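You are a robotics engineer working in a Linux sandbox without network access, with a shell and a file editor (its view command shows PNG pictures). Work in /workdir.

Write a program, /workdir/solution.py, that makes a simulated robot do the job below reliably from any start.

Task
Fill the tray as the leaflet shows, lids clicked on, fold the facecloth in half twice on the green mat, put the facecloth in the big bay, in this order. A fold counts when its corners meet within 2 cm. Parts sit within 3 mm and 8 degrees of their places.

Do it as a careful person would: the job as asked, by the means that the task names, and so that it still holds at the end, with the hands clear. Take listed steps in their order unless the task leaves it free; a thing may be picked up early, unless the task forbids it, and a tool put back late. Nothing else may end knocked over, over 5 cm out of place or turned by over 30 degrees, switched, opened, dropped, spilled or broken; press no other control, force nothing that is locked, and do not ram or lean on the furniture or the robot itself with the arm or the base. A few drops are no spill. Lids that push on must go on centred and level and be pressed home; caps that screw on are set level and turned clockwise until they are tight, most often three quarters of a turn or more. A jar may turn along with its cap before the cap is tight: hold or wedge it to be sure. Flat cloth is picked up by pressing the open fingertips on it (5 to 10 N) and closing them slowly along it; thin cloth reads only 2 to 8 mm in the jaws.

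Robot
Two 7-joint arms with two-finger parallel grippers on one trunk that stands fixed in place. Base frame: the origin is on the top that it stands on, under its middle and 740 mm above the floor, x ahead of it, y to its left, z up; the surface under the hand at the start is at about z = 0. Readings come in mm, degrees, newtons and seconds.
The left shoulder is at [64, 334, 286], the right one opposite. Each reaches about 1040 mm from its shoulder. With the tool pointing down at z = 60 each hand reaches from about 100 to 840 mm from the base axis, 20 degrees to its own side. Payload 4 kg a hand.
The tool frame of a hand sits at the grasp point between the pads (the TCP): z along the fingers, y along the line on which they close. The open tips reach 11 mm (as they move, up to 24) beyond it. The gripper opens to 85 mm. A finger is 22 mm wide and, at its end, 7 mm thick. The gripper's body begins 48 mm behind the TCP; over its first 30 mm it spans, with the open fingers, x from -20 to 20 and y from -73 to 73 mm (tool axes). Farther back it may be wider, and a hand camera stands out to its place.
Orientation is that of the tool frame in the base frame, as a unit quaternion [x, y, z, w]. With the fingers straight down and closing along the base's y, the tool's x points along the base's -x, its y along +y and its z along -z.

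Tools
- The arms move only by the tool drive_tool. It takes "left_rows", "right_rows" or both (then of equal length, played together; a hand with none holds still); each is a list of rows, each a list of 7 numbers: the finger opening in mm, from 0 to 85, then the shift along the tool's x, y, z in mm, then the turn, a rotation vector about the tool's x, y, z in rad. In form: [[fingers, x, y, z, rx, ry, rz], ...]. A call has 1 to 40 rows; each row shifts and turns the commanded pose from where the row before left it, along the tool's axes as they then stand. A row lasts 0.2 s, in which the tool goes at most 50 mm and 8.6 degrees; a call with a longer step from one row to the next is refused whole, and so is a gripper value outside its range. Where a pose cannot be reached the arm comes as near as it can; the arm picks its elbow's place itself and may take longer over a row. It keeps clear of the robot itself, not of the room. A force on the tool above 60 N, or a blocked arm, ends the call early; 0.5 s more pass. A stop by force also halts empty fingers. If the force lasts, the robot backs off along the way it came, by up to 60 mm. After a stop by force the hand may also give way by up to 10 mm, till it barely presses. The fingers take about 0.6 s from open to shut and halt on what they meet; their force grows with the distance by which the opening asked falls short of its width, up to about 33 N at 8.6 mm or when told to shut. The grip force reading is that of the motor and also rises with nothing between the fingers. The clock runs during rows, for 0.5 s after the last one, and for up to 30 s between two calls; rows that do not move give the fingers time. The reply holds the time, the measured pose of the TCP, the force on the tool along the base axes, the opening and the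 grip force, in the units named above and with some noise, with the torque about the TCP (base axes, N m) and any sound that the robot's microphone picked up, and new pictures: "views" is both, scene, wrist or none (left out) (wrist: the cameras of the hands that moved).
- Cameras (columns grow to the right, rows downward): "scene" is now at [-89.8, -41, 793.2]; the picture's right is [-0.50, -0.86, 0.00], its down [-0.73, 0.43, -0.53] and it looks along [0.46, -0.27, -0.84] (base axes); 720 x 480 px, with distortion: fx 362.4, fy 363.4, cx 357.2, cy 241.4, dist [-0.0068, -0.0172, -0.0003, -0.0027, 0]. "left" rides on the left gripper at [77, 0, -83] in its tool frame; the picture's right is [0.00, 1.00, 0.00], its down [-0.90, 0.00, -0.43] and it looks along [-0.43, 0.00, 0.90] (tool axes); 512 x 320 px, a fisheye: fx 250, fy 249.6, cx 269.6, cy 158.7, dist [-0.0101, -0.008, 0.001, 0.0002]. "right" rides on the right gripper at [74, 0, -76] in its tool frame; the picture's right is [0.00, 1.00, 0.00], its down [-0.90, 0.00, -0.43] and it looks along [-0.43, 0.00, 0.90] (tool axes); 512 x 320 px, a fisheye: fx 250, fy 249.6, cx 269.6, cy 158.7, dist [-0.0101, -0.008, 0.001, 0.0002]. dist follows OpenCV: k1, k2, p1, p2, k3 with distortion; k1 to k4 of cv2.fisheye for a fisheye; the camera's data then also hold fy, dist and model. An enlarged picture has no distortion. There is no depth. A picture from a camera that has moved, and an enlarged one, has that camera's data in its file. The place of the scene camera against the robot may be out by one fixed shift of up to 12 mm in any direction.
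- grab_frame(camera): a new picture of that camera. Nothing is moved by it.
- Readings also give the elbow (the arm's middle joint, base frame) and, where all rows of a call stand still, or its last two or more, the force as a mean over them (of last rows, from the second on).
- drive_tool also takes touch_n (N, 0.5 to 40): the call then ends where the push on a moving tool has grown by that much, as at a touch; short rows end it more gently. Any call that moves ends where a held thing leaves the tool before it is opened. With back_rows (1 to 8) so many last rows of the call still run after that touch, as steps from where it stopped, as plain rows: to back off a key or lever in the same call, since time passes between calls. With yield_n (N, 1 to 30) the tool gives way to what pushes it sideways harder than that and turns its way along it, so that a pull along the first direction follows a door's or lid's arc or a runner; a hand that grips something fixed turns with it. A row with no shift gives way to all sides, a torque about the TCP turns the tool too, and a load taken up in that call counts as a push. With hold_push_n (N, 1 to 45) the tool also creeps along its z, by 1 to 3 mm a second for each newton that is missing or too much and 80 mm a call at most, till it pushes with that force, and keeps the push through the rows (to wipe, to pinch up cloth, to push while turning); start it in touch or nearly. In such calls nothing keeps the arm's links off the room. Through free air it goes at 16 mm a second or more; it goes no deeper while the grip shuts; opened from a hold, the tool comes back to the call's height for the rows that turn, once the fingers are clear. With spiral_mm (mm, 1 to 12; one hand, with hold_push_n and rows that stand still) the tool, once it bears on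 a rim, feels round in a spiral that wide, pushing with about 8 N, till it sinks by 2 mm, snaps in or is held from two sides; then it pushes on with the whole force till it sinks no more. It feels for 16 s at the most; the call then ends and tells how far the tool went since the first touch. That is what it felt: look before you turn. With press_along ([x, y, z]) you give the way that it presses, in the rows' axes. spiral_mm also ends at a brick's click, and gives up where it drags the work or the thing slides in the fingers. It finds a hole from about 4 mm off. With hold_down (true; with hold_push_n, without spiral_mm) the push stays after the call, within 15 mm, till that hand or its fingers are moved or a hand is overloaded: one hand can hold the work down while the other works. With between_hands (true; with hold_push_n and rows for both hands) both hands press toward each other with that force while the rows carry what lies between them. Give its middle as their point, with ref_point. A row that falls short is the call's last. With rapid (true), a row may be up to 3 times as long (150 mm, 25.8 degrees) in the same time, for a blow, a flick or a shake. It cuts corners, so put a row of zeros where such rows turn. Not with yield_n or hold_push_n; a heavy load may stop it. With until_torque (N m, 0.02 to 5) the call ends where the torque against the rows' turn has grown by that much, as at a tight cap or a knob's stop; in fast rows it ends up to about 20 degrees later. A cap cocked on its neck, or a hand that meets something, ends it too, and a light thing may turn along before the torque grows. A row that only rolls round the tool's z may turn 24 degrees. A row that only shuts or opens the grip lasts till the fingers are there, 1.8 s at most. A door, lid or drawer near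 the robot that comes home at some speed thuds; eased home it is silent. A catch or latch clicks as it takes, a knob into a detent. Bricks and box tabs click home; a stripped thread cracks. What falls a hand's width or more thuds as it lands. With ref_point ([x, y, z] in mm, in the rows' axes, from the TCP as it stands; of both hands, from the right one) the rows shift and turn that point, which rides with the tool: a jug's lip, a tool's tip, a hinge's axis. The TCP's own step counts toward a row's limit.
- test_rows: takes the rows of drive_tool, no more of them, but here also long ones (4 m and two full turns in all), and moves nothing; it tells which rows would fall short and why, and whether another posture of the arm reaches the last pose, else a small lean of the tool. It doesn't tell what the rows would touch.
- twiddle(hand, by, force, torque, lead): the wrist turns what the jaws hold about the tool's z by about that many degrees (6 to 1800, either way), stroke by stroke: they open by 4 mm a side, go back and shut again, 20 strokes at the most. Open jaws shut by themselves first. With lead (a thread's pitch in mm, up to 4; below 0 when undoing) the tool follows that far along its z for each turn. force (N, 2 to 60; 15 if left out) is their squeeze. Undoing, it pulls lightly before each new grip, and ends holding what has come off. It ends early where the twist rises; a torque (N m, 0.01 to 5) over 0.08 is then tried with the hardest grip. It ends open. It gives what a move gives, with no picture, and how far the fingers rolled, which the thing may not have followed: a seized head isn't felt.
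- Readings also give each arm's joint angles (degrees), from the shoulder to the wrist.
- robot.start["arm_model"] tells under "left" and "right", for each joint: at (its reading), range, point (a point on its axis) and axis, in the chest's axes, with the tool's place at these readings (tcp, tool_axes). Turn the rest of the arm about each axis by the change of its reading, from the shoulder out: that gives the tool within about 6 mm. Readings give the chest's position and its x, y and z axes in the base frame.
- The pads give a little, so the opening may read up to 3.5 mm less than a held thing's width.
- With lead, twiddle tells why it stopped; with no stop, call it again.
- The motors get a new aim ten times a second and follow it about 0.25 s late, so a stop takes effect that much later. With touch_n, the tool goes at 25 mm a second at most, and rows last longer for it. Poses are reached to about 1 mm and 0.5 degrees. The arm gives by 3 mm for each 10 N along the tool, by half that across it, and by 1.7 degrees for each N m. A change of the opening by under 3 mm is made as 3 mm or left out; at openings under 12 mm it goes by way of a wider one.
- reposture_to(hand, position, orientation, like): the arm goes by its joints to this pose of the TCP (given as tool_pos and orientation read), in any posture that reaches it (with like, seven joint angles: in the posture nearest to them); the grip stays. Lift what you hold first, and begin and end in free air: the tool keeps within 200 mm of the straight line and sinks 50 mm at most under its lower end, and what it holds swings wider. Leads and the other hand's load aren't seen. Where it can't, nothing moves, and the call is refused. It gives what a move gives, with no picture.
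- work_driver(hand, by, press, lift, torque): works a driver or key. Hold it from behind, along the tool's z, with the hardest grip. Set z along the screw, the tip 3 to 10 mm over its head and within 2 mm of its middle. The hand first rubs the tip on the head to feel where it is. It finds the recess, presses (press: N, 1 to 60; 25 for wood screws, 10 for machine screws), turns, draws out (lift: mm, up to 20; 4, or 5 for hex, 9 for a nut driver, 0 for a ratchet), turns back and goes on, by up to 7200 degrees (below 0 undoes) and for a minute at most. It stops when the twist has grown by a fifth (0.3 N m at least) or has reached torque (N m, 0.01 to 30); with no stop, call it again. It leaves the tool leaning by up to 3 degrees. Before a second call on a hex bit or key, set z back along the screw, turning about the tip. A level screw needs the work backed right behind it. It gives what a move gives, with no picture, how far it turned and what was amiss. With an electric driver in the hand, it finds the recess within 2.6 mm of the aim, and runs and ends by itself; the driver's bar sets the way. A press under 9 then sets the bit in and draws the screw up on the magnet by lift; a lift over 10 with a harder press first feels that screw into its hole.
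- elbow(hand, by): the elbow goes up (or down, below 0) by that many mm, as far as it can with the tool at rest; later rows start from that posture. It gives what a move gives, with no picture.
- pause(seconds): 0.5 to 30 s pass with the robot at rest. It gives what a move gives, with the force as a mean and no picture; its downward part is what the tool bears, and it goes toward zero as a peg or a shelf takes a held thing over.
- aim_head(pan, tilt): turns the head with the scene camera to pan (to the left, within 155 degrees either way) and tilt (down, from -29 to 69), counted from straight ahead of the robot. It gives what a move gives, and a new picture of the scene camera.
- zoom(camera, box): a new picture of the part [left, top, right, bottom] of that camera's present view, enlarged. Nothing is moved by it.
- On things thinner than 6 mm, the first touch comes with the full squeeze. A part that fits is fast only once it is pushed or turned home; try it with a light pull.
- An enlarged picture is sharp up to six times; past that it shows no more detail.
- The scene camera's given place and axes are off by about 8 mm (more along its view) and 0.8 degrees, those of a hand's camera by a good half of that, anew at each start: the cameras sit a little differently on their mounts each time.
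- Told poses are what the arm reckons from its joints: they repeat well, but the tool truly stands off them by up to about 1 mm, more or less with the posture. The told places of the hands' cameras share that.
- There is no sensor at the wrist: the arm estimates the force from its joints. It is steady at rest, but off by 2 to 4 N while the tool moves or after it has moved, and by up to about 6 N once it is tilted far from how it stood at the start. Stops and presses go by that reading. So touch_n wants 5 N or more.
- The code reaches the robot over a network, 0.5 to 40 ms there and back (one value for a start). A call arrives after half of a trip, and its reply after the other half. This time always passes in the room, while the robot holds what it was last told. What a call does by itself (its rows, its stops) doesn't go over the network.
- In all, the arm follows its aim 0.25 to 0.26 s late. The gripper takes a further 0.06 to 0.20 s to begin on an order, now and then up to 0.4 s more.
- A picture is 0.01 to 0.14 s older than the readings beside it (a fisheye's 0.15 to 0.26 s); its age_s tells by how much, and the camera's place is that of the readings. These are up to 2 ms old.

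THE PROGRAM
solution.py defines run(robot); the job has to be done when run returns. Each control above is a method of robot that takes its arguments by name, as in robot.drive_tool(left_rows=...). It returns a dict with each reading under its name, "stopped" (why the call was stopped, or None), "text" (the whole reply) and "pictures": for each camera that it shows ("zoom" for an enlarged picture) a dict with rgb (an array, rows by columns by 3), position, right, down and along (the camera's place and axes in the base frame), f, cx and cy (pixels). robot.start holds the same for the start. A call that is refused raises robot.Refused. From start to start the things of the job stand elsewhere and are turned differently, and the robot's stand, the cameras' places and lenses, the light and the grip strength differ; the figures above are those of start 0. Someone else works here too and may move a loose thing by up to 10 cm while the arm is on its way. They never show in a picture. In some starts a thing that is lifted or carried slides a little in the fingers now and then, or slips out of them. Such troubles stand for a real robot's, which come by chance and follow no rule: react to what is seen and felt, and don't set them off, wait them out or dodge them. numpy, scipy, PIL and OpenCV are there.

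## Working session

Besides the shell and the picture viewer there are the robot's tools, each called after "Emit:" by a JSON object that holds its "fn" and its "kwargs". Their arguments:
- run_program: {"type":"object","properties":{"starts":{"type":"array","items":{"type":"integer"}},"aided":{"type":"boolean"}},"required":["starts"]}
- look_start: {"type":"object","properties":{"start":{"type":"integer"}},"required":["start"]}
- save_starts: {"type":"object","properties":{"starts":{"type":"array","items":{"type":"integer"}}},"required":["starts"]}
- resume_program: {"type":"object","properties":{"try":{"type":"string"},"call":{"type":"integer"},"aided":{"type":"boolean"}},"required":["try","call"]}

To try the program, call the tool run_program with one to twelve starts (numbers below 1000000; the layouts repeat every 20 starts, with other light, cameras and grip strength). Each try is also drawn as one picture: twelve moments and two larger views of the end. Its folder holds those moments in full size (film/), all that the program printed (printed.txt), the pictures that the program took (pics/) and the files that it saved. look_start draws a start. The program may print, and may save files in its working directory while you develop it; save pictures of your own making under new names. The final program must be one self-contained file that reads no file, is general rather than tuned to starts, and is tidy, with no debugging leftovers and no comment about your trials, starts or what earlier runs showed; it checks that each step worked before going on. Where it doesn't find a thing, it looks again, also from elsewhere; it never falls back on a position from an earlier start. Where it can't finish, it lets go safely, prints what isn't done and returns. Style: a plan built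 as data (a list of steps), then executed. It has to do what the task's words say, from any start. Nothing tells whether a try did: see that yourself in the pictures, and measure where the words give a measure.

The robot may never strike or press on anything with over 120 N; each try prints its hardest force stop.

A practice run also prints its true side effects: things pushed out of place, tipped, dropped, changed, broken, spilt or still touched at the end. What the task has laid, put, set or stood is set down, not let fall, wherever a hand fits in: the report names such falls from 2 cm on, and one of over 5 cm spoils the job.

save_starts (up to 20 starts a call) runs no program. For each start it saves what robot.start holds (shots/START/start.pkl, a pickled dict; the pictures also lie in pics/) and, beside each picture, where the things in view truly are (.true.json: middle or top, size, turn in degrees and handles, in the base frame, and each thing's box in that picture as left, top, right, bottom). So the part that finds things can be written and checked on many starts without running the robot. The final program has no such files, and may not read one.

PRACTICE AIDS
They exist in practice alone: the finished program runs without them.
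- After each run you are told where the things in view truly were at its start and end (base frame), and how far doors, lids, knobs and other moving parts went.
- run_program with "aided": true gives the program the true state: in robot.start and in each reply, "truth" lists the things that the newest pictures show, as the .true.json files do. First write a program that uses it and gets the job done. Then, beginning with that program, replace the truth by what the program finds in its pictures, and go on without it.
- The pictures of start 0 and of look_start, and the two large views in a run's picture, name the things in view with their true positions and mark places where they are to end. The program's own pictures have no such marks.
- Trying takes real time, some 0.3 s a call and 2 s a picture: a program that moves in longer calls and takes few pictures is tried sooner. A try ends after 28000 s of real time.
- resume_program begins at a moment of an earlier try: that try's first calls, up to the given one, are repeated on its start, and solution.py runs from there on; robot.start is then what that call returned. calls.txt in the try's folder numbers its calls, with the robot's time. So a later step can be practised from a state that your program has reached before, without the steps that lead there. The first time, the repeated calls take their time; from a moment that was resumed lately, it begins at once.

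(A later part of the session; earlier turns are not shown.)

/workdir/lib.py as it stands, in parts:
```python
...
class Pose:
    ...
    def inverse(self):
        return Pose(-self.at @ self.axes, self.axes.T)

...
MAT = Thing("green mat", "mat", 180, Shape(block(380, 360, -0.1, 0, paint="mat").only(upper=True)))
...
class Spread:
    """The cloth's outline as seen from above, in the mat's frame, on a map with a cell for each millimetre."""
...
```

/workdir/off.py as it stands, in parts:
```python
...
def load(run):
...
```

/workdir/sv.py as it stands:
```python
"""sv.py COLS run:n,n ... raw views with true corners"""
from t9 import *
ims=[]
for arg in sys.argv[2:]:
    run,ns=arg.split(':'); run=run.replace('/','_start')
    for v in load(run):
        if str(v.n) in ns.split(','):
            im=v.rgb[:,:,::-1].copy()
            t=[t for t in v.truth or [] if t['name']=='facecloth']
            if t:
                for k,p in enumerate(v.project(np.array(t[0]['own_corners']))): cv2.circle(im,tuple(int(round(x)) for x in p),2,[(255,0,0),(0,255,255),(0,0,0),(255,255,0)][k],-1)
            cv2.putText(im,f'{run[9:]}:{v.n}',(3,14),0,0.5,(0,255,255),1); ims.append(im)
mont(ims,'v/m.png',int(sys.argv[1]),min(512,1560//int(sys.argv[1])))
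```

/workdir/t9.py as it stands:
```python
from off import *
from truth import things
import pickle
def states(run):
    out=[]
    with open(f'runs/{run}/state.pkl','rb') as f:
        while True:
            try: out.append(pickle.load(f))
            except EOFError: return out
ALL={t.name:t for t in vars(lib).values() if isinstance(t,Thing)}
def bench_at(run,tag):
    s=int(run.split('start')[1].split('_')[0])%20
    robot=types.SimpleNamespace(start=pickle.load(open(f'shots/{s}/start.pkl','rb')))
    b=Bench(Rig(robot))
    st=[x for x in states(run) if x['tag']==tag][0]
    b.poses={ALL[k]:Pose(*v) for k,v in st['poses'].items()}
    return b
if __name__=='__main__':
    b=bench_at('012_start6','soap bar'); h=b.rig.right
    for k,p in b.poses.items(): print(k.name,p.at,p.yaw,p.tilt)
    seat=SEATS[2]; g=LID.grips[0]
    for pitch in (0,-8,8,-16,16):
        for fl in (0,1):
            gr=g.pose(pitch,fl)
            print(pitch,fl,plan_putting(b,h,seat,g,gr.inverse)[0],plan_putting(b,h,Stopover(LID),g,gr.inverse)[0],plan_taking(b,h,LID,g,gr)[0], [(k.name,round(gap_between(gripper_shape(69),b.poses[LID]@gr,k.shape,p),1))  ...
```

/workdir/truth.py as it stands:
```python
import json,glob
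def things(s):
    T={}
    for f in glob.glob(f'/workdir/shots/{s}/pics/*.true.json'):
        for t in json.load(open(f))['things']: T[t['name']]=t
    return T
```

```bash
cd /workdir; cat src/a_pictures.py; grep -h '  spine' runs/034_start*/log.txt | tr '\n' ' '
```

```text
# ---------------------------------------------------------------- pictures

class View:
    """An undistorted picture of a hand's camera. Its pose follows that camera's mount correction."""

    def __init__(self, picture, hand):
        self.rgb = np.asarray(picture["rgb"], np.uint8)
        self.f = float(picture["f"])
        self.middle = np.array([picture["cx"], picture["cy"]], float)
        self.told_eye = np.array(picture["position"], float)
        self.told_axes = camera_axes(picture)
        self.mount, self.table_tint = hand.mount, hand.table_tint
        self.tool = Pose(hand.pose.at, self.told_axes @ hand.camera.axes.T)
        self.opening = hand.width
        self.other_hand = hand.other.bodies()
        self.memo = {}

    @property
    def eye(self):
        return self.told_eye + self.told_axes @ self.mount[:3]

    @property
    def axes(self):
        return self.told_axes @ turn(np.radians(self.mount[3:]))

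    def project(self, points):
        local = (np.asarray(points, float) - self.eye) @ self.axes
        return local[..., :2] / np.maximum(local[..., 2:], 1e-3) * self.f + self.middle

    def rays(self, pixels):
        flat = (np.asarray(pixels, float) - self.middle) / self.f
        return unit(np.concatenate([flat, np.ones_like(flat[..., :1])], -1) @ self.axes.T)

    def on_level(self, pixels, z):
        rays, eye = self.rays(pixels), self.eye
        return eye + rays * (z - eye[2]) / np.minimum(rays[..., 2:], -1e-3)

    def frames(self, pixels, border=2):
        size = np.array(self.rgb.shape[1::-1])
        return np.all((pixels >= border) & (pixels <= size - 1 - border), -1)


def camera_axes(picture):
    return Rotation.from_matrix(np.column_stack([picture[k] for k in ("right", "down", "along")])).as_matrix()


def sample(image, pixels):
    """Bilinear values of an image at an array of (column, row) pixels."""
    flat = np.clip(pixels, -1e4, 1e4).astype(np.float32).reshape(-1, 2)
    grid = np.concatenate([flat, np.zeros((1024 - len(flat) % 1024, 2), np.float32)]).reshape(-1, 1024, 2)
    values = cv2.remap(image, grid, None, cv2.INTER_LINEAR, borderMode=cv2.BORDER_REPLICATE)
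    return values.reshape((-1,) + image.shape[2:])[:len(flat)].reshape(pixels.shape[:-1] + image.shape[2:])


def disc(radius):
    return cv2.getStructuringElement(cv2.MORPH_ELLIPSE, (2 * radius + 1,) * 2)


def per_view(function):
    """Works a picture's derived map out only once."""
    @functools.wraps(function)
    def remembered(view, *arguments):
        if (function, arguments) not in view.memo:
            view.memo[function, arguments] = function(view, *arguments)
        return view.memo[function, arguments]
    return remembered


def tints(rgb):
    """Logs of red over green, of green over blue and of the brightness."""
    logs = np.log(cv2.GaussianBlur(rgb.astype(np.float32), (0, 0), 1) + 6)
    return np.dstack([logs[..., 0] - logs[..., 1], logs[..., 1] - logs[..., 2], logs.max(2)])


def usual_tint(rgb):
    """A first guess of the table's tint: the middle of the brighter half of a picture."""
    values = tints(np.asarray(rgb)).reshape(-1, 3)
    return np.median(values[values[:, 2] > np.median(values[:, 2])], 0)


# Each paint against the table: its palest tint, its deepest tint, a tolerance, and its range of brightness.
PAINTS = {
    "wood": ((0.14, 0.19), (0.25, 0.37), 0.06, (-1.3, 1.0)),
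    "brown": ((0.14, 0.08), (0.32, 0.26), 0.05, (-2.0, -0.2)),
    "horn": ((0.22, 0.10), (0.45, 0.32), 0.07, (-3.0, -0.7)),
    "teal": ((-0.3, 0.02), (-0.9, 0.09), 0.08, (-1.2, 1.0)),
    "mat": ((-0.26, -0.02), (-0.34, -0.02), 0.06, (-2.0, -0.4)),
    "cream": ((0.02, 0.05), (0.04, 0.10), 0.03, (0.0, 1.0)),
    "blue": ((-0.22, -0.33), (-0.7, -0.8), 0.09, (-1.6, 0.6)),
    "sky": ((-0.12, -0.15), (-0.3, -0.33), 0.05, (-0.9, 1.0)),
    "orange": ((0.21, 0.42), (0.4, 1.3), 0.07, (-0.8, 1.0)),
    "red": ((0.4, 0.09), (1.2, 0.06), 0.12, (-1.2, 1.0)),
    "white": ((0.12, 0.08), (-0.03, -0.1), 0.05, (-0.6, 1.0)),
    "paper": ((-0.02, -0.1), (0.08, 0.08), 0.06, (-0.3, 1.0)),
    "": ((0.0, 0.0), (0.1, 0.1), 0.1, (-3.0, 1.0)),
}


@per_view
def tint_map(view):
    return tints(view.rgb) - view.table_tint.astype(np.float32)


@per_view
def paint_map(view, paint):
    """For each pixel, from 0 to 1, how much it looks like this paint."""
    pale, deep, tolerance, brightness = (np.float32(value) for value in PAINTS[paint])
    tint, light = tint_map(view)[..., :2] - pale, tint_map(view)[..., 2]
    share = np.clip(tint @ (deep - pale) / np.sum((deep - pale) ** 2), 0, 1)
    miss = np.sum((tint - share[..., None] * (deep - pale)) ** 2, -1) / tolerance ** 2
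    return np.exp(-0.5 * (miss + ((light - np.clip(light, *brightness)) / 0.35) ** 2))
  spine 124   spine 127   spine 126   spine 129   spine 124   spine 127   spine 125   spine 128   spine 125   spine 128   spine 124   spine 127 
```

```bash
cd /workdir; grep -c '  spine' runs/034_start*/log.txt | grep -v ':0'; python3 sv.py 5 034/157:124,127 034/158:126,129 034/161:124,127 034/162:125,128 034/163:125,128
cat > a.py <<'EOF'
from t9 import *
for s,ns,b_ in ((157,(124,127),-8),(158,(126,129),-2),(161,(124,127),-11),(162,(125,128),12),(163,(125,128),7)):
    run=f'034_start{s}'; b=bench_at(run,'first_fold'); vs=load(run)
    out=[]
    for v in vs:
        if v.n in ns:
            c=b.poses[MAT].inverse@np.array([t for t in v.truth if t['name']=='facecloth'][0]['own_corners']); bl=c[np.argmin(c[:,2])]
            for lev in (12,20):
                sp=Spread(b,[v],lev); o=sp.outline-bl
                out.append([int(o[(abs(o[:,1]-y)<6),0].max(initial=0)) for y in (-15,-40,-70,-100,-130)])
    print(s,b_,out)
EOF
python3 a.py
```

```text
runs/034_start157/log.txt:2
runs/034_start158/log.txt:2
runs/034_start161/log.txt:2
runs/034_start162/log.txt:2
runs/034_start163/log.txt:2
runs/034_start169/log.txt:2
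157 -8 [[149, 147, 149, 145, 143], [146, 143, 146, 141, 139], [148, 145, 141, 139, 138], [141, 137, 134, 132, 130]]
158 -2 [[146, 145, 146, 146, 145], [143, 142, 143, 143, 141], [147, 144, 142, 142, 0], [140, 137, 136, 135, 0]]
161 -11 [[145, 144, 146, 147, 146], [142, 141, 143, 144, 26], [145, 144, 145, 145, 0], [138, 137, 137, 138, 0]]
162 12 [[163, 163, 164, 166, 166], [159, 159, 160, 162, 161], [157, 151, 152, 154, 0], [150, 144, 146, 147, 0]]
163 7 [[147, 145, 145, 145, 144], [144, 143, 143, 142, 25], [146, 144, 143, 144, 0], [139, 138, 137, 138, 0]]
```

View /workdir/v/m.png

```text
The path /workdir/v/m.png does not exist. Please provide a valid path.
```

```bash
cd /workdir; for s in 157 158 161 162 163; do echo == $s; grep -h '^  gap\|^GAP\|^STOWED\|^SMOOTHED' runs/034_start$s/log.txt | sed 's/ n[0-9]* T.*//' | cut -c1-130; done; for s in 144 148 149 152 153; do echo == $s; grep -h '^  gap\|^GAP\|^STOWED\|^SMOOTHED' runs/033_start$s/log.txt | sed 's/ n[0-9]* T.*//' | cut -c1-130 | head -3; done
```

```text
== 157
  gap left hem 1 side -6 length 147 width 212 depth 148 over -1 [0. 0.]
  gap right hem -1 side -0 length 151 width 219 depth 150 over 1 [0. 6.5]
GAP 6 6.58 true [6 10 286 292 295 301] n117
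  gap left hem -13 side -2 length 158 width 153 depth 145 over 13 [7.5 0.]
GAP 12 12.99 true [3 5 8 9 12 17] n134
  gap left hem -14 side 0 length 157 width 153 depth 145 over 12 [7.5 0.]
GAP 12 11.82 true [4 5 9 9 13 18] n139
  gap left hem -10 side -0 length 159 width 152 depth 145 over 14 [14. 0.]
GAP 12 14.0 true [3 5 5 11 16 16] n148
  gap right hem 1 side 4 length 160 width 154 depth 145 over 15 [14. 0.]
STOWED 14.51 true [3 8 8 9 9 16] n159 [-75.7 -76.5 -8.] [82.3 77.4 -8.]
== 158
  gap left hem -2 side -0 length 153 width 219 depth 151 over 2 [4. 0.]
  gap right hem -2 side 1 length 150 width 216 depth 148 over 2 [0. 3.5]
GAP 6 4.1 true [9 11 285 294 295 303] n119
  gap left hem -5 side -2 length 161 width 155 depth 156 over 5 [12.5 0.]
GAP 12 12.5 true [3 9 9 10 13 15] n136
  gap left hem -5 side 1 length 160 width 154 depth 156 over 4 [12.5 0.]
GAP 12 12.5 true [4 9 9 11 13 16] n141
  gap left hem -1 side 1 length 160 width 153 depth 156 over 4 [16. 0.]
GAP 12 16.0 true [4 8 9 12 13 16] n150
  gap right hem -10 side -3 length 159 width 154 depth 156 over 3 [16. 0.]
STOWED 16.0 true [4 7 7 13 17 17] n161 [-88.2 -71. -8.] [70.7 82.9 -8.]
== 161
  gap left hem -1 side 1 length 151 width 218 depth 150 over 1 [4.5 0.]
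  gap right hem -1 side -1 length 149 width 217 depth 148 over 1 [0. 8.]
GAP 6 8.03 true [11 13 282 292 293 304] n117
  gap left hem -1 side -2 length 161 width 163 depth 160 over 1 [6. 4.5]
GAP 12 7.5 true [0 5 5 13 13 17] n134
  gap left hem -1 side -0 length 161 width 162 depth 160 over 1 [6. 3.5]
GAP 12 6.95 true [0 5 5 13 13 17] n139
  gap left hem -1 side -1 length 162 width 165 depth 160 over 2 [9. 5.]
GAP 12 10.3 true [4 5 8 11 13 18] n148
  gap right hem -7 side -10 length 159 width 157 depth 160 over -1 [11. 3.]
STOWED 11.4 true [6 6 7 9 11 14] n159 [-87.5 -70.1 -8.] [74.9 91.3 -8.]
== 162
  gap left hem 1 side -2 length 150 width 218 depth 151 over -1 [3.5 0.]
  gap right hem -3 side -2 length 151 width 217 depth 149 over 3 [0. 11.]
GAP 6 11.29 true [6 13 284 289 297 301] n118
  gap left hem -1 side 4 length 154 width 155 depth 153 over 1 [16.5 0.]
GAP 12 16.5 true [3 7 10 11 13 18] n135
  gap left hem -4 side -0 length 152 width 155 depth 153 over -1 [15. 0.]
GAP 12 15.0 true [4 6 10 10 13 18] n140
  gap left hem -17 side -0 length 155 width 155 depth 153 over 2 [19. 0.]
GAP 12 19.0 true [3 6 9 14 17 22] n149
  gap right hem -10 side -6 length 162 width 154 depth 153 over 9 [29. 0.]
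STOWED 29.0 true [5 15 16 18 31 33] n160 [-87.2 -66. -8.] [74.8 86.9 -8.]
== 163
  gap left hem 1 side -1 length 151 width 222 depth 152 over -1 [4.5 0.]
  gap right hem -1 side -0 length 151 width 215 depth 150 over 1 [0. 7.]
GAP 6 7.04 true [11 12 284 294 295 305] n118
  gap left hem 2 side 0 length 156 width 160 depth 158 over -2 [17. 2.]
GAP 12 17.12 true [2 8 10 11 16 17] n135
  gap left hem 3 side 0 length 155 width 160 depth 158 over -3 [17. 0.]
GAP 12 17.0 true [2 8 10 11 16 17] n140
  gap left hem 3 side -0 length 155 width 160 depth 158 over -3 [16. 0.]
GAP 12 16.0 true [2 8 10 11 16 17] n149
  gap right hem 1 side -9 length 159 width 151 depth 158 over 1 [19.5 0.]
STOWED 19.5 true [1 2 2 20 21 21] n160 [-87.5 -68. -8.] [81.8 92.3 -8.]
== 144
  gap left hem 0 side 1 length 150 width 218 depth 151 over -0 [0. 0.]
  gap right hem -8 side 1 length 153 width 208 depth 145 over 8 [0. 0.]
GAP 6 8.13 true [4 13 290 294 295 299] n142
== 148
  gap left hem -4 side 2 length 152 width 212 depth 148 over 4 [0. 0.]
  gap right hem -7 side 0 length 151 width 214 depth 144 over 7 [0. 0.]
GAP 6 7.24 true [8 8 292 293 295 296] n108
== 149
  gap left hem -9 side -1 length 150 width 222 depth 141 over 9 [0. 0.]
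  gap right hem -3 side -2 length 152 width 214 depth 149 over 3 [0. 0.]
GAP 6 8.77 true [6 11 291 293 294 296] n109
== 152
  gap left hem -6 side 5 length 151 width 211 depth 145 over 6 [0. 0.]
  gap right hem -2 side -4 length 152 width 222 depth 150 over 2 [0. 5.]
GAP 6 6.25 true [8 11 285 291 294 301] n111
== 153
  gap left hem -9 side 2 length 153 width 217 depth 144 over 9 [0. 0.]
  gap right hem -10 side 3 length 153 width 207 depth 143 over 10 [-2. 0.]
GAP 6 9.51 true [8 13 292 293 294 295] n109
```

```bash
cd /workdir; cat ff.py | head -5; python3 ff.py 034 2>&1 | tail -40; python3 cl.py 034_start156 034_start159 034_start160 034_start166 | cut -c1-1500
```

```text
"""open_cloth attempts"""
import sys,re,glob,numpy as np
rows=[]
for f in sorted(sum((glob.glob(f'runs/{r}*/log.txt') for r in sys.argv[1:]),[])):
    L=open(f).read().split('\n'); st=[i for i,l in enumerate(L) if l.startswith('stage')]; first=True
156  R w4.1 d32 | edge 3:39 w7.3 s224 | L 1:3 w6.8 s213 .27 .52 .27
159* R w5.9 d76 | edge 2:63 w7.7 s238 | L 2:33 w2.4 s289 .29 .26 .30
156* R w5.9 d30 | edge 2:61 w7.6 s173 | L 3:20 w6.5 s254 .28 .32 .33
159  R w3.8 d69 | edge 2:70 w4.9 s169 | L 1:23 w4.5 s184 .22 .30 .35
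160* R w6.3 d32 | edge 2:82 w4.3 s260 | L 3:33 w3.6 s239 .37 .34 .35
158* R w4.8 d28 | edge 3:9 w6.0 s270 | L 1:19 w4.4 s221 .47 .34 .55
166* R w6.8 d22 | edge 2:80 w4.9 s296 | L 3:23 w4.2 s229 .44 .39 .57
163* R w3.0 d55 | edge 2:69 w4.1 s308 | L 1:26 w4.1 s189 .34 .47 .61
171  R w4.0 d18 | edge 3:112 w2.5 s324 | L 1:24 w5.8 s209 .44 .64 .65
157* R w4.5 d19 | edge 2:95 w4.9 s333 | L 3:30 w5.9 s268 .60 .44 .70
169* R w3.9 d20 | edge 2:79 w4.4 s334 | L 3:23 w4.4 s238 .58 .37 .71
162* R w3.6 d19 | edge 2:81 w5.0 s333 | L 3:31 w4.0 s253 .59 .38 .72
161* R w4.0 d35 | edge 2:79 w4.4 s332 | L 3:25 w6.8 s222 .63 .35 .73
168* R w6.5 d21 | edge 2:85 w4.9 s333 | L 3:18 w4.6 s251 .59 .38 .73
171* R w4.0 d20 | edge 2:77 w4.3 s334 | L 3:17 w5.0 s247 .63 .36 .73
== 034_start156 
 see28 .24 S0 PL w11.1 0:52 > >  | see35 .26 PR w8.4 1:23 > > 
 see46 .24 PL w8.4 3:61 > >short79short81 lay173 >  | see57 .31 PL w7.6 0:21 > >short40short39 lay254 > 
 see70 .33 S0 PR w8.9 3:50  | see80 .33 PL w8.4 3:28 guard >short379 > 
 see90 .27 S0 PL w8.9 2:47 >short7 >  | see97 .41 PR w4.1 1:32 > > 
 see108 .26 PL w7.6 2:12 > >short54short55 lay224 >  | see119 .5 PL w6.8 2:2 > >short61short60 lay213 > 
 see132 .27 S0 PL w7.3 3:33 > > if time.time()-T0>CAP[0]: raise TimeoutError TimeoutError END 371.7 1755.78
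== 034_start159 
 see27 .24 S0 PL w8.8 0:55 > >  | see34 .24 PR w7.3 1:57 > > 
 see45 .28 PL w8.4 0:61 > >short48short48 lay238 >  | see56 .24 PL w2.4 3:15 > >short22short22 lay289 > 
 see69 .31 S1  | see71 .31 PR w5.6 0:53 > > 
 see79 .21 > >  | see84 .21 PL w4.5 1:60 > >short80short83 lay169 > 
 see95 .28 PL w4.5 1:18 > >short74short75 lay184 >  | see108 .35 S0 PR w4.5 0:19 > > 
 see116 .5 PL w4.9 1:33 > > lay334 >  | see127 .41 PL w8.4 3:18 > if time.time()-T0>CAP[0]: raise TimeoutError TimeoutError END 370.3 1755.23
== 034_start160 
 see27 .24 S0 PL w8.9 3:53 > >  | see34 .42 PR w7.6 1:27 > > 
 see45 .34 PL w4.0 3:67 > >short28short29 lay276 >  | see56 .35 > > 
 see61 .38 PL w5.0 3:79 > >short37short36 lay260 >  | see72 .34 PL w3.6 0:29 > >short48short47 lay239 > 
 see85 .35 S1 PL w4.3 3:25 PR w6.9 1:8 > > >  | see104 .39 S0 PR w5.0 3:27 > > 
 see112 .41 PL w4.0 2:61 > >short7 lay320 >  | see123 .32 PL w3.6 2:19 >LOSTshort169 > 
 see136 .37 S0 PR w5.9 3:15 if time.time()-T0>CAP[0]: raise TimeoutError TimeoutError END 376.5 1752.55
== 034_start166 
 see28 .24 S0 PL w6.5 0:49 > >  | see35 .38 PR w7.2 2:21 > > 
 see46 .43 PL w4.9 0:87 > >short18short19 lay296 >  | see57 .38 PL w4.6 3:17 > >short51short53 lay229 > 
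 see70 .57 S1 PL w4.2 0:34 PR w6.8 2:23 > >  | see88 .34 S-1 PL w4.6 1:29 
 see98 .38 PR w10.6 0:21  | see108 .38 PL w9.9 1:7 > > 
 see115 .33 PR w4.2 2:23 > >  | see126 .45 PL w6.5 0:59 > > lay335 > 
 see137 .35 PL w4.6 3:22 > >short51short51 lay232 > if time.time()-T0>CAP[0]: raise TimeoutError TimeoutError END 380.4 1765.52
```

```bash
cd /workdir; python3 fd.py 032 033 034 2>&1 | tail -64; grep -n "take_hem(bench, hem" src_bak_032/g_cloth.py
```

```text
032 136 | p   9  -3 t  0.7 f 1.6 ln  8 z 5.3 cz  8 drag 10 off   5 | p -18  -3 t  1.0 f 1.3 ln 12 z 3.9 cz  7 drag -1 off   5
032 137 | p  14  -6 t  0.4 f 1.1 ln  2 z 2.8 cz  8 drag 32 off -24 | p -18  -6 t  1.5 f 2.3 ln 12 z 5.7 cz  7 drag -16 off  31
032 138 | p  16  -6 t  1.8 f 3.1 ln 12 z 5.8 cz  7 drag  5 off  -9 | p  -9  -4 t  2.1 f 2.9 ln 12 z 5.7 cz  5 drag  0 off  -5
032 139 | p  15  -5 t  0.1 f 1.9 ln  2 z 3.9 cz  8 drag  0 off -17 | p -13  -5 t  1.7 f 3.6 ln 12 z 4.9 cz  5 drag  0 off  -3
032 139 | p  14  -9 t  0.1 f 2.5 ln  4 z 3.1 cz  5 drag  1 off -18 | p -14  -3 t  2.0 f 5.0 ln 12 z 6.5 cz  6 drag  1 off  -4
032 140 | p  11  -2 t  0.3 f 4.4 ln  4 z 3.8 cz  5 drag  8 off -31 | p -10  -2 t  2.9 f 4.6 ln 12 z 5.0 cz  7 drag -1 off -57
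032 140 | p  12  -2 t  0.8 f 4.5 ln  8 z 4.4 cz  6 drag -1 off  -7 | p -17  -3 t  1.3 f 4.0 ln 12 z 5.7 cz  5 drag  1 off  10
032 141 | p  14  -6 t  2.3 f 3.0 ln 16 z 5.4 cz 17 drag  0 off -25 | p  -4  -2 t  1.1 f 2.3 ln 12 z 4.1 cz  5 drag  0 off   6
032 141 | p  15  -7 t  2.3 f 6.3 ln 16 z 5.7 cz  9 drag  0 off  -8 | p -12  -1 t  2.8 f 4.2 ln  8 z 4.7 cz  1 drag  2 off  10
032 141 | p  17  -3 t -0.2 f 2.6 ln  2 z 3.9 cz 10 drag  6 off  -8 | p  -6  -2 t  0.2 f 3.3 ln  4 z 4.1 cz  5 drag -2 off   7
032 142 | p  12  -3 t  1.4 f 3.6 ln  8 z 4.3 cz  5 drag  2 off  -5 | p -20  -2 t  1.4 f 2.9 ln 12 z 4.4 cz  8 drag  0 off   7
032 143 | p  13  -3 t  1.0 f 3.2 ln  8 z 4.4 cz 10 drag  9 off  -7 | p -16  -7 t  1.1 f 3.2 ln 12 z 6.1 cz  6 drag -1 off   0
033 144 | p  14  -2 t  0.7 f 2.3 ln  4 z 4.4 cz  9 drag  0 off   1 | p -14  -0 t  2.2 f 2.9 ln 12 z 4.8 cz  1 drag  1 off  12
033 144 | p  14  -2 t  0.7 f 2.3 ln  4 z 4.4 cz  9 drag  8 off   1 | p -14  -0 t  2.2 f 2.9 ln 12 z 4.8 cz  1 drag  3 off  10
033 144 | p  14  -2 t  0.7 f 2.3 ln  4 z 4.4 cz  9 drag -13 off   1 | p -14  -0 t  2.2 f 2.9 ln 12 z 4.8 cz  1 drag -20 off  11
033 144 | p  14  -2 t  0.7 f 2.3 ln  4 z 4.4 cz  9 drag -14 off   2 | p -14  -0 t  2.2 f 2.9 ln 12 z 4.8 cz  1 drag -8 off  11
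033 145 | p  12  -1 t  1.4 f 3.1 ln  2 z 6.5 cz  6 drag 33 off  14 | p  -5   0 t  1.3 f 1.2 ln 12 z 4.4 cz  2 drag -5 off   6
033 145 | p  12  -1 t  1.4 f 3.1 ln  2 z 6.5 cz  6 drag 26 off  14 | p  -5   0 t  1.3 f 1.2 ln 12 z 4.4 cz  2 drag  5 off   7
033 145 | p  12  -1 t  1.4 f 3.1 ln  2 z 6.5 cz  6 drag  7 off  14 | p  -5   0 t  1.3 f 1.2 ln 12 z 4.4 cz  2 drag -17 off   5
033 145 | p  12  -1 t  1.4 f 3.1 ln  2 z 6.5 cz  6 drag -7 off  13 | p  -5   0 t  1.3 f 1.2 ln 12 z 4.4 cz  2 drag  1 off   6
033 146 | p  12  -1 t  0.5 f 2.9 ln  2 z 3.4 cz  9 drag  0 off   9 | p -18   1 t  3.2 f 2.7 ln 12 z 5.2 cz  1 drag  8 off  10
033 146 | p  12  -1 t  0.5 f 2.9 ln  2 z 3.4 cz  9 drag -0 off   8 | p -18   1 t  3.2 f 2.7 ln 12 z 5.2 cz  1 drag 17 off   9
033 146 | p  12  -1 t  0.5 f 2.9 ln  2 z 3.4 cz  9 drag -23 off   9 | p -18   1 t  3.2 f 2.7 ln 12 z 5.2 cz  1 drag -5 off  10
033 146 | p  12  -1 t  0.5 f 2.9 ln  2 z 3.4 cz  9 drag -32 off   9 | p -18   1 t  3.2 f 2.7 ln 12 z 5.2 cz  1 drag 10 off   9
033 148 | p   9  -2 t  0.2 f 2.0 ln  2 z 3.2 cz  6 drag  0 off   7 | p -14   1 t  3.2 f 4.0 ln 12 z 4.8 cz  1 drag  6 off   8
033 148 | p   9  -2 t  0.2 f 2.0 ln  2 z 3.2 cz  6 drag  2 off   7 | p -14   1 t  3.2 f 4.0 ln 12 z 4.8 cz  1 drag 14 off   9
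033 148 | p   9  -2 t  0.2 f 2.0 ln  2 z 3.2 cz  6 drag -19 off   7 | p -14   1 t  3.2 f 4.0 ln 12 z 4.8 cz  1 drag -7 off   8
033 148 | p   9  -2 t  0.2 f 2.0 ln  2 z 3.2 cz  6 drag -23 off   6 | p -14   1 t  3.2 f 4.0 ln 12 z 4.8 cz  1 drag  9 off   9
033 149 | p  13  -1 t  1.3 f 0.6 ln  4 z 4.4 cz  2 drag -2 off   6 | p -20   2 t  3.2 f 4.0 ln 12 z 5.0 cz  1 drag 10 off  11
033 149 | p  13  -1 t  1.3 f 0.6 ln  4 z 4.4 cz  2 drag -1 off   5 | p -20   2 t  3.2 f 4.0 ln 12 z 5.0 cz  1 drag 14 off  10
033 149 | p  13  -1 t  1.3 f 0.6 ln  4 z 4.4 cz  2 drag -22 off   5 | p -20   2 t  3.2 f 4.0 ln 12 z 5.0 cz  1 drag -8 off  11
033 149 | p  13  -1 t  1.3 f 0.6 ln  4 z 4.4 cz  2 drag -28 off   5 | p -20   2 t  3.2 f 4.0 ln 12 z 5.0 cz  1 drag  6 off  10
033 150 | p  11   2 t  4.1 f 6.4 ln 24 z 7.1 cz  5 drag  2 off -57 | p   8 -14 t  4.8 f 3.9 ln  4 z 6.7 cz  5 drag  5 off -57
033 150 | p  11   2 t  4.1 f 6.4 ln 24 z 7.1 cz  5 drag 61 off -65 | p   8 -14 t  4.8 f 3.9 ln  4 z 6.7 cz  5 drag 68 off -55
033 150 | p  11   2 t  4.1 f 6.4 ln 24 z 7.1 cz  5 drag 42 off -69 | p   8 -14 t  4.8 f 3.9 ln  4 z 6.7 cz  5 drag 48 off -57
033 150 | p  11   2 t  4.1 f 6.4 ln 24 z 7.1 cz  5 drag 104 off -66 | p   8 -14 t  4.8 f 3.9 ln  4 z 6.7 cz  5 drag 106 off -53
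033 151 | p  14  -2 t  0.4 f 3.0 ln  8 z 4.1 cz 10 drag  4 off   6 | p -13   2 t  3.2 f 3.9 ln 12 z 4.8 cz  1 drag  5 off   8
033 151 | p  14  -2 t  0.4 f 3.0 ln  8 z 4.1 cz 10 drag  5 off   7 | p -13   2 t  3.2 f 3.9 ln 12 z 4.8 cz  1 drag 12 off   9
033 151 | p  14  -2 t  0.4 f 3.0 ln  8 z 4.1 cz 10 drag -15 off   7 | p -13   2 t  3.2 f 3.9 ln 12 z 4.8 cz  1 drag -10 off   8
033 151 | p  14  -2 t  0.4 f 3.0 ln  8 z 4.1 cz 10 drag -20 off   6 | p -13   2 t  3.2 f 3.9 ln 12 z 4.8 cz  1 drag  6 off   8
033 152 | p  14  -2 t  1.3 f 4.5 ln  4 z 3.9 cz  5 drag  7 off   5 | p -10   1 t  2.5 f 4.0 ln 12 z 5.0 cz  1 drag  2 off   7
033 152 | p  14  -2 t  1.3 f 4.5 ln  4 z 3.9 cz  5 drag 12 off   5 | p -10   1 t  2.5 f 4.0 ln 12 z 5.0 cz  1 drag 11 off   7
033 152 | p  14  -2 t  1.3 f 4.5 ln  4 z 3.9 cz  5 drag -10 off   5 | p -10   1 t  2.5 f 4.0 ln 12 z 5.0 cz  1 drag -12 off   7
033 152 | p  14  -2 t  1.3 f 4.5 ln  4 z 3.9 cz  5 drag -14 off   4 | p -10   1 t  2.5 f 4.0 ln 12 z 5.0 cz  1 drag  3 off   7
033 153 | p  12  -1 t  0.2 f 4.9 ln  2 z 2.7 cz  3 drag  0 off   8 | p -14   3 t  3.3 f 2.4 ln 12 z 4.8 cz  1 drag  4 off  13
033 153 | p  12  -1 t  0.2 f 4.9 ln  2 z 2.7 cz  3 drag  2 off   8 | p -14   3 t  3.3 f 2.4 ln 12 z 4.8 cz  1 drag  5 off  13
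033 153 | p  12  -1 t  0.2 f 4.9 ln  2 z 2.7 cz  3 drag -18 off   7 | p -14   3 t  3.3 f 2.4 ln 12 z 4.8 cz  1 drag -16 off  11
033 153 | p  12  -1 t  0.2 f 4.9 ln  2 z 2.7 cz  3 drag -25 off   7 | p -14   3 t  3.3 f 2.4 ln 12 z 4.8 cz  1 drag -4 off  12
033 154 | p  13  -1 t  0.6 f 3.7 ln  4 z 3.3 cz  6 drag  2 off  10 | p -14   1 t  3.6 f 6.1 ln 12 z 4.8 cz  1 drag  4 off  10
033 154 | p  13  -1 t  0.6 f 3.7 ln  4 z 3.3 cz  6 drag  2 off  10 | p -14   1 t  3.6 f 6.1 ln 12 z 4.8 cz  1 drag  8 off   8
033 154 | p  13  -1 t  0.6 f 3.7 ln  4 z 3.3 cz  6 drag -19 off  10 | p -14   1 t  3.6 f 6.1 ln 12 z 4.8 cz  1 drag -12 off   8
033 154 | p  13  -1 t  0.6 f 3.7 ln  4 z 3.3 cz  6 drag -29 off   9 | p -14   1 t  3.6 f 6.1 ln 12 z 4.8 cz  1 drag  2 off   9
033 155 | p  11   0 t  0.2 f 2.6 ln  2 z 2.9 cz  2 drag  2 off   7 | p -14   5 t  3.4 f 2.7 ln 12 z 4.6 cz  1 drag  6 off  12
033 155 | p  11   0 t  0.2 f 2.6 ln  2 z 2.9 cz  2 drag  5 off   6 | p -14   5 t  3.4 f 2.7 ln 12 z 4.6 cz  1 drag 10 off  12
033 155 | p  11   0 t  0.2 f 2.6 ln  2 z 2.9 cz  2 drag -20 off   6 | p -14   5 t  3.4 f 2.7 ln 12 z 4.6 cz  1 drag -3 off   5
033 155 | p  11   0 t  0.2 f 2.6 ln  2 z 2.9 cz  2 drag -26 off   6 | p -14   5 t  3.4 f 2.7 ln 12 z 4.6 cz  1 drag 18 off   5
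034 157 | p  17   8 t  2.2 f 5.5 ln  2 z 3.8 cz  3 drag 15 off  -2 | p -14   2 t  3.6 f 2.1 ln 12 z 5.1 cz  1 drag -5 off   4
034 158 | p  16   0 t -0.6 f 1.8 ln  2 z 3.3 cz 10 drag  0 off  -5 | p -17  -1 t  2.5 f 2.3 ln  8 z 4.7 cz  2 drag -1 off   4
034 161 | p  14  -2 t  0.2 f 3.5 ln  2 z 3.9 cz  8 drag  2 off  -7 | p -15   4 t  3.3 f 2.3 ln 12 z 4.8 cz  1 drag  1 off   2
034 162 | p  13   3 t  1.9 f 3.1 ln  2 z 3.6 cz  2 drag  4 off  -4 | p -13   3 t  3.3 f 4.2 ln 12 z 4.6 cz  1 drag  3 off   5
034 163 | p  16  -2 t  0.3 f 3.1 ln  2 z 3.6 cz  4 drag  3 off  -6 | p -14   3 t  3.0 f 2.4 ln 12 z 4.4 cz  1 drag -3 off   5
034 168 | p  18   5 t  1.8 f 1.8 ln  2 z 3.4 cz  3 drag 13 off -73 | p -14   1 t  3.0 f 2.5 ln 12 z 5.0 cz  1 drag -8 off   8
034 169 | p  13   4 t  1.5 f 3.5 ln  2 z 3.0 cz  2 drag  5 off -50 | p -13   3 t  3.1 f 4.0 ln 12 z 4.5 cz  1 drag  2 off   6
034 171 | p  17   4 t  2.1 f 2.3 ln  2 z 3.6 cz  3 drag 13 off -70 | p -14   1 t  2.7 f 2.6 ln 12 z 4.5 cz  1 drag -7 off -56
562:            if not hem or not take_hem(bench, hem, *((14, 44, 0) if bare > 0 else (-3, 46, 2))):
```

```bash
cd /workdir; python3 cl.py 032_start132 032_start135 032_start138 032_start140 032_start139 032_start141| cut -c1-900; grep -h "^  corner left" runs/03[234]*/log.txt | awk '{print $4}' | tr -d ']' | sort -n | awk '$1>100{a[n++]=$1}END{for(i=0;i<=10;i++)printf "%s ",a[int(i*(n-1)/10)]}'
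```

```text
== 032_start132 
 see300 .24 S0 PL w3.1 0:32 > >  | see307 .43 PR w4.0 2:14 > > 
 see318 .36 PL w7.2 0:82 > >short14short14 lay305 >  | see329 .35 guard >short217 > 
 see338 .22 S0 PL w12.4 2:20 > >  | see345 .3 PR w4.0 3:18 > > 
 see356 .46 PL w6.5 1:50 > > lay334 >  | see367 .39 PL w4.0 0:27 > >short39short41 lay254 > 
 see380 .71 S1 PL w4.0 1:16 PR w5.2 2:21 > >  | see394 .77 S-1 PL w6.8 0:12 PR w4.3 3:15 > > > > > GAP 6 5.71 true [1 12 287 287 299 299] n420 PR w7.9 2:52 > > GAP 12 17.88 true [1 9 10 14 22 23] n435 PR w8.4 2:128 > > SMOOTHED 12 17.92 true [2 6 8 17 19 19] n447 PR w8.4 2:128 > STOWED 19.0 true [5 9 10 14 14 22] n462 [-79.5 -85.8 -8.] [82.2 73. -8 END 878.7 3070.15
== 032_start135 
 see352 .24 S0 PL w7.6 0:54 > >  | see359 .38 PR w3.9 2:20 > > 
 see370 .41 PL w4.8 0:83 > > lay331 >  | see381 .42 PL w7.6 1:14 > >short33short34 lay267 > 
 see394 .7 S1 PL w5.6 0:22 PR w5.3 1:21 > >  | see408 .73 S-1 PL w3.9 3:13 PR w3.9 2:8 > > > > > GAP 6 12.56 true [16 16 282 291 298 307] n434 PR w8.1 1:53 > > GAP 12 19.78 true [9 12 14 14 22 28] n449 PR w8.7 1:129 > > SMOOTHED 12 22.0 true [11 13 14 16 22 29] n461 PR w5.3 1:90 > > 
 see476 .35 S0 PR w4.5 3:23 > >  | see484 .3 PL w3.6 1:21 > > lay335 > 
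 see495 .5 PL w7.6 0:7 > >short57short56 lay220 >  | see508 .36 S0 PL w8.1 1:23 > > 
 see515 .53 PR w8.1 3:26 > >  | see526 .45 PL w5.6 1:82 > >short8short8 lay317 > 
 see537 .34 PL w4.5 0:19 > >short64short64 lay206 >  | see550 .71 S1 PL w6.4 1:23 PR w3.6 2:25 > > 
 see565 .71 S-1 PL w3.9 0:16 PR w4.5 3:10 > > > > > GAP 6 18.0 true [16 22 280 289 295 305] n591 PL w5.9 0:108 PR w4.5 3:114 >short28short32 STOP 602 stopped in row 4 (right hand): the arm was blocked; >short111short105 >  | see610 .22 S0 PL w16.0 0:73 > > 
 see617 .21  | see619 .21 
 see626 .23 PL w8.4 3:26 > >  | see633 .4 PR w3.9 0:19 > > 
 see645 .42 PL w8.4 2:95 > >short15short15 lay303 >  | see656 .34 PL w3.9 1:17 > >short65short64 lay204 > 
 see669 .73 S1 PL w5.9 2:22 PR w4.8 3:18 > >  | see683 .85 S-1 PL w6.4 1:12 PR w3.9 0:8 > > > > > GAP 6 13.5 true [17 19 278 283 295 300] n709 PL w6.4 1:105 PR w4.8 0:113 > > if time.time()-T0>CAP[0]: raise TimeoutError TimeoutError
== 032_start138 
 see258 .21 S0 PL w8.4 0:38 > >  | see265 .37 PR w6.6 2:27 > > 
 see276 .35 PL w7.3 0:66 > >short24short25 lay285 >  | see287 .35 PL w5.9 3:19 > >short65short65 lay203 > 
 see301 .36 S0 PR w4.5 0:19 > >  | see310 .44 PL w6.6 2:35 > > lay335 > 
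 see321 .45 PL w6.6 3:61 >short22short11 STOP 326 stopped in row 3 (left hand): the arm was blocked;  >short119short79 lay130 STOP 327 stopped in row 13 (left hand): the arm was blocked; >short32short13  | see334 .48 S0 PR w3.8 3:17 > > 
 see342 .46 PL w3.5 1:81 > > lay333 >  | see353 .56 PL w3.8 2:18 > >short30short31 lay273 > 
 see366 .75 S1 PL w3.8 1:22 PR w3.8 0:18 > >  | see380 .65 S-1 PL w4.5 2:15 PR w3.8 3:7 > > > > > GAP 6 12.02 true [13 17 282 290 297 306] n406 PR w6.3 0:51 > > GAP 12 17.2 true [8 12 15 16 17 29] n421 PR w8.0 0:131 > > SMOOTHED 12 18.06 true [7 12 14 15 16 28] n433 PR w6.6 0:95 > > 
 see448 .23 S0 PL w10.1 1:76 > >  | see455 .37 PR w4.9 3:17 > > 
 see466 .18 PL w15.0 1:108 > >short79short79 lay175 >  | see477 .24 guard >short233 > 
 see487 .25 S0 PL w8.8 3:19 > >  | see494 .31 PR w11.2 2:44 > > 
 see505 .21 guard >short230 >  | see514 .19 S0 PL w8.4 2:32 > > 
 see521 .29 PR w8.8 0:14 > >  | see533 .25 PL w8.4 2:33 > >short76short77 lay181 > 
 see545 .24 guard >short238 >  | see554 .15 S0 PL w11.9 0:23 > > 
 see561 .16  | see563 .16 if time.time()-T0>CAP[0]: raise TimeoutError TimeoutError
== 032_start140 
 see251 .24 S0 PL w11.1 0:55 > >  | see258 .25 PR w10.0 1:47 > > 
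 see269 .28 PL w4.1 3:58 > >short36short34 lay263 >  | see280 .36 PL w8.4 0:17 > >short25short24 lay284 > 
 see293 .31 S0 PL w10.5 0:11 > >  | see300 .41 PR w4.1 2:14 > > 
 see311 .54 PL w4.3 0:51 > >short13short12 lay309 >  | see322 .35 PL w0.0 3:24 
 see330 .35 PL w3.5 3:23 > >short46short46 lay241 >  | see343 .72 S1 PL w4.3 0:19 PR w4.3 3:20 > > 
 see358 .73 S-1 PL w5.9 1:9 PR w4.9 2:7 > > > > > GAP 6 67.37 true [30 58 285 292 296 298] n384 PL w5.1 1:97 PR w5.9 2:58 > > SMOOTHED 6 6.5 true [4 14 293 295 296 297] n399 PR w8.1 2:53 > > GAP 12 21.0 true [4 11 14 14 17 28] n414 PR w9.2 3:129 > > SMOOTHED 12 23.5 true [4 7 10 17 20 27] n426 PR w0.0 3:99 PR w4.1 3:95 > >  | see449 .35 S0 PR w4.3 1:17 > > 
 see457 .42 PL w7.6 3:35 > >short7 lay321 >  | see468 .5 PL w4.9 2:17 > >short49short48 lay237 > 
 see481 .56 S0 PR w4.3 0:19 > >  | see489 .43 PL w6.5 2:34 > > lay335 > 
 see500 .44 PL w3.5 3:53 > >short56short57 lay220 >  | see512 .76 S1 PL w4.3 2:19 PR w4.3 1:21 > > 
 see528 .68 S-1 PL w5.1 3:11 PR w4.3 0:15 > > > > > GAP 6 6.81 true [7 11 290 291 296 297] n554 PR w8.4 1:50 > > GAP 12 20.18 true [5 10 14 15 16 16] n569 PR w8.4 1:125 > > SMOOTHED 12 20.93 true [4 11 13 15 15 17] n581 PR w4.1 1:91 > >  | see596 .4 S0 PR w4.1 3:19 > > 
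 see604 .35 PL w10.5 0:13 > >short85short86 lay162 >  | see615 .32 PL w6.5 2:32 > >short25short24 lay284 > 
 see628 .39 S0 PR w3.5 2:20 > >  | see637 .54 hold_push_n=7, press_along=(-UP @ pose.axes).tolist()) if time.time()-T0>CAP[0]: raise TimeoutError TimeoutError
== 032_start139 
 see309 .24 S0 PL w8.8 0:59 > >  | see316 .22 
 see318 .22  | see325 .23 PL w6.3 1:62 >short7 > 
 see332 .4 PR w8.0 3:25 > >  | see343 .3 PL w8.0 1:20 > >short68short69 lay196 > 
 see354 .48 PL w4.5 0:19 > >short60short62 lay212 >  | see367 .71 S1 PL w6.3 1:24 PR w3.8 2:23 > > 
 see382 .7 S-1 PL w6.3 0:15 PR w4.5 3:9 > > > > > GAP 6 14.5 true [14 18 281 288 295 302] n408 PL w5.9 0:110 PR w8.4 3:116 > > SMOOTHED 6 25.0 true [14 31 280 294 295 310] n423  | see427 .53 S0 PR w7.3 3:16 
 see437 .52 PL w8.0 0:19 > >  | see444 .44 PR w7.3 3:12 > > 
 see455 .26 PL w10.5 0:98 > >short75short75 lay183 >  | see466 .22 guard >short234 > 
 see476 .27 S0 PL w6.3 3:21 > >  | see483 .5 PR w5.2 1:22 > > 
 see494 .31 PL w7.7 3:46 > >short18short19 lay297 >  | see505 .4 PL w3.8 2:18 > >short61short62 lay211 > 
 see517 .65 S1 PL w4.5 3:22 PR w0.0 1:3  | see531 .64 PR w4.5 3:20 > > 
 see540 .5 PL w3.8 1:75 > > lay334 >  | see551 .36 PL w4.5 0:19 > >short50short50 lay234 > 
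 see564 .61 S1 PL w4.5 1:31 PR w7.3 2:15 > >short27short30 >  | see580 .68 S-1 PL w4.9 0:14 PR w4.5 3:10 > > > > > GAP 6 14.0 true [13 20 284 291 296 304] n606 PL w5.2 0:111 PR w4.9 3:114 >short24short20 >short23short18 SMOOTHED 6 inf true [16 18 284 288 288 292] n627 
 see631 .31 S0 if time.time()-T0>CAP[0]: raise TimeoutError TimeoutError
== 032_start141 
 see248 .24 S0 PL w8.7 0:54 > >  | see255 .53 PR w4.8 2:21 > > 
 see267 .62 PL w4.8 0:86 > > lay334 >  | see278 .37 PL w6.8 1:23 > >short47short47 lay239 > 
 see290 .74 S1 PL w4.4 0:23 PR w4.0 3:17 > >  | see305 .77 S-1 PL w4.4 1:19 PR w4.4 2:1 > > > > > GAP 6 23.5 true [21 30 274 292 294 310] n331 PL w11.6 1:103 PR w4.8 3:122 > > SMOOTHED 6 34.0 true [20 42 276 294 295 313] n346 
 see350 .53 S0 PR w8.7 3:92  | see361 .54 PL w8.4 0:26 > > 
 see368 .3 PR w10.4 3:98 > >  | see379 .22 guard >short231 > 
 see388 .2 S0 PL w20.7 3:56 > >  | see395 .26 
 see397 .26  | see404 .3 PL w7.2 0:20 > > 
 see411 .42 PR w6.8 2:21 > >  | see423 .49 PL w5.1 0:85 > >short9short7 lay318 > 
 see434 .43 PL w4.4 3:18 > >short36short36 lay261 >  | see446 .64 S1 PL w6.1 0:22 
 see454 .63 PR w4.4 0:20 > >  | see462 .33 PL w7.2 1:53 > >short33short35 lay265 > 
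 see473 .35 PL w4.8 1:19 > >short45short46 lay243 >  | see486 .63 S1 PL w4.8 2:21 PR w9.1 3:13 > >short25short29 > 
 see502 .7 S-1 PL w4.8 1:15 PR w6.5 0:13 > > > > > GAP 6 13.7 true [10 18 282 288 297 303] n528 PL w7.6 1:113 PR w7.2 3:119 >short25short27 STOP 539 stopped in row 4 (right hand): the arm was blocked; >short108LOST >  | see547 .41 S0 PR w8.4 1:23 
 see557 .41 PL w6.8 0:11 > >  | see564 .4 PR w10.4 1:34 > > 
 see575 .25 PL w4.0 0:70 >short10short9 >short86short86 lay161 >  | see586 .41 PL w6.1 0:18 > >short25short25 lay284 > 
 see599 .36 S1 PL w6.8 0:7 PR w10.4 1:11 > >  | see614 .46 S-1 PL w6.5 3:16 PR w6.1 2:4 > > > > > GAP 6 13.92 true [13 18 281 291 296 307] n641 PL w8.4 3:113 PR w6.8 1:118 > > if time.time()-T0>CAP[0]: raise TimeoutError TimeoutError
104.1 146. 152.4 154.9 160.8 164.7 168. 171. 174. 177. 206. 
```

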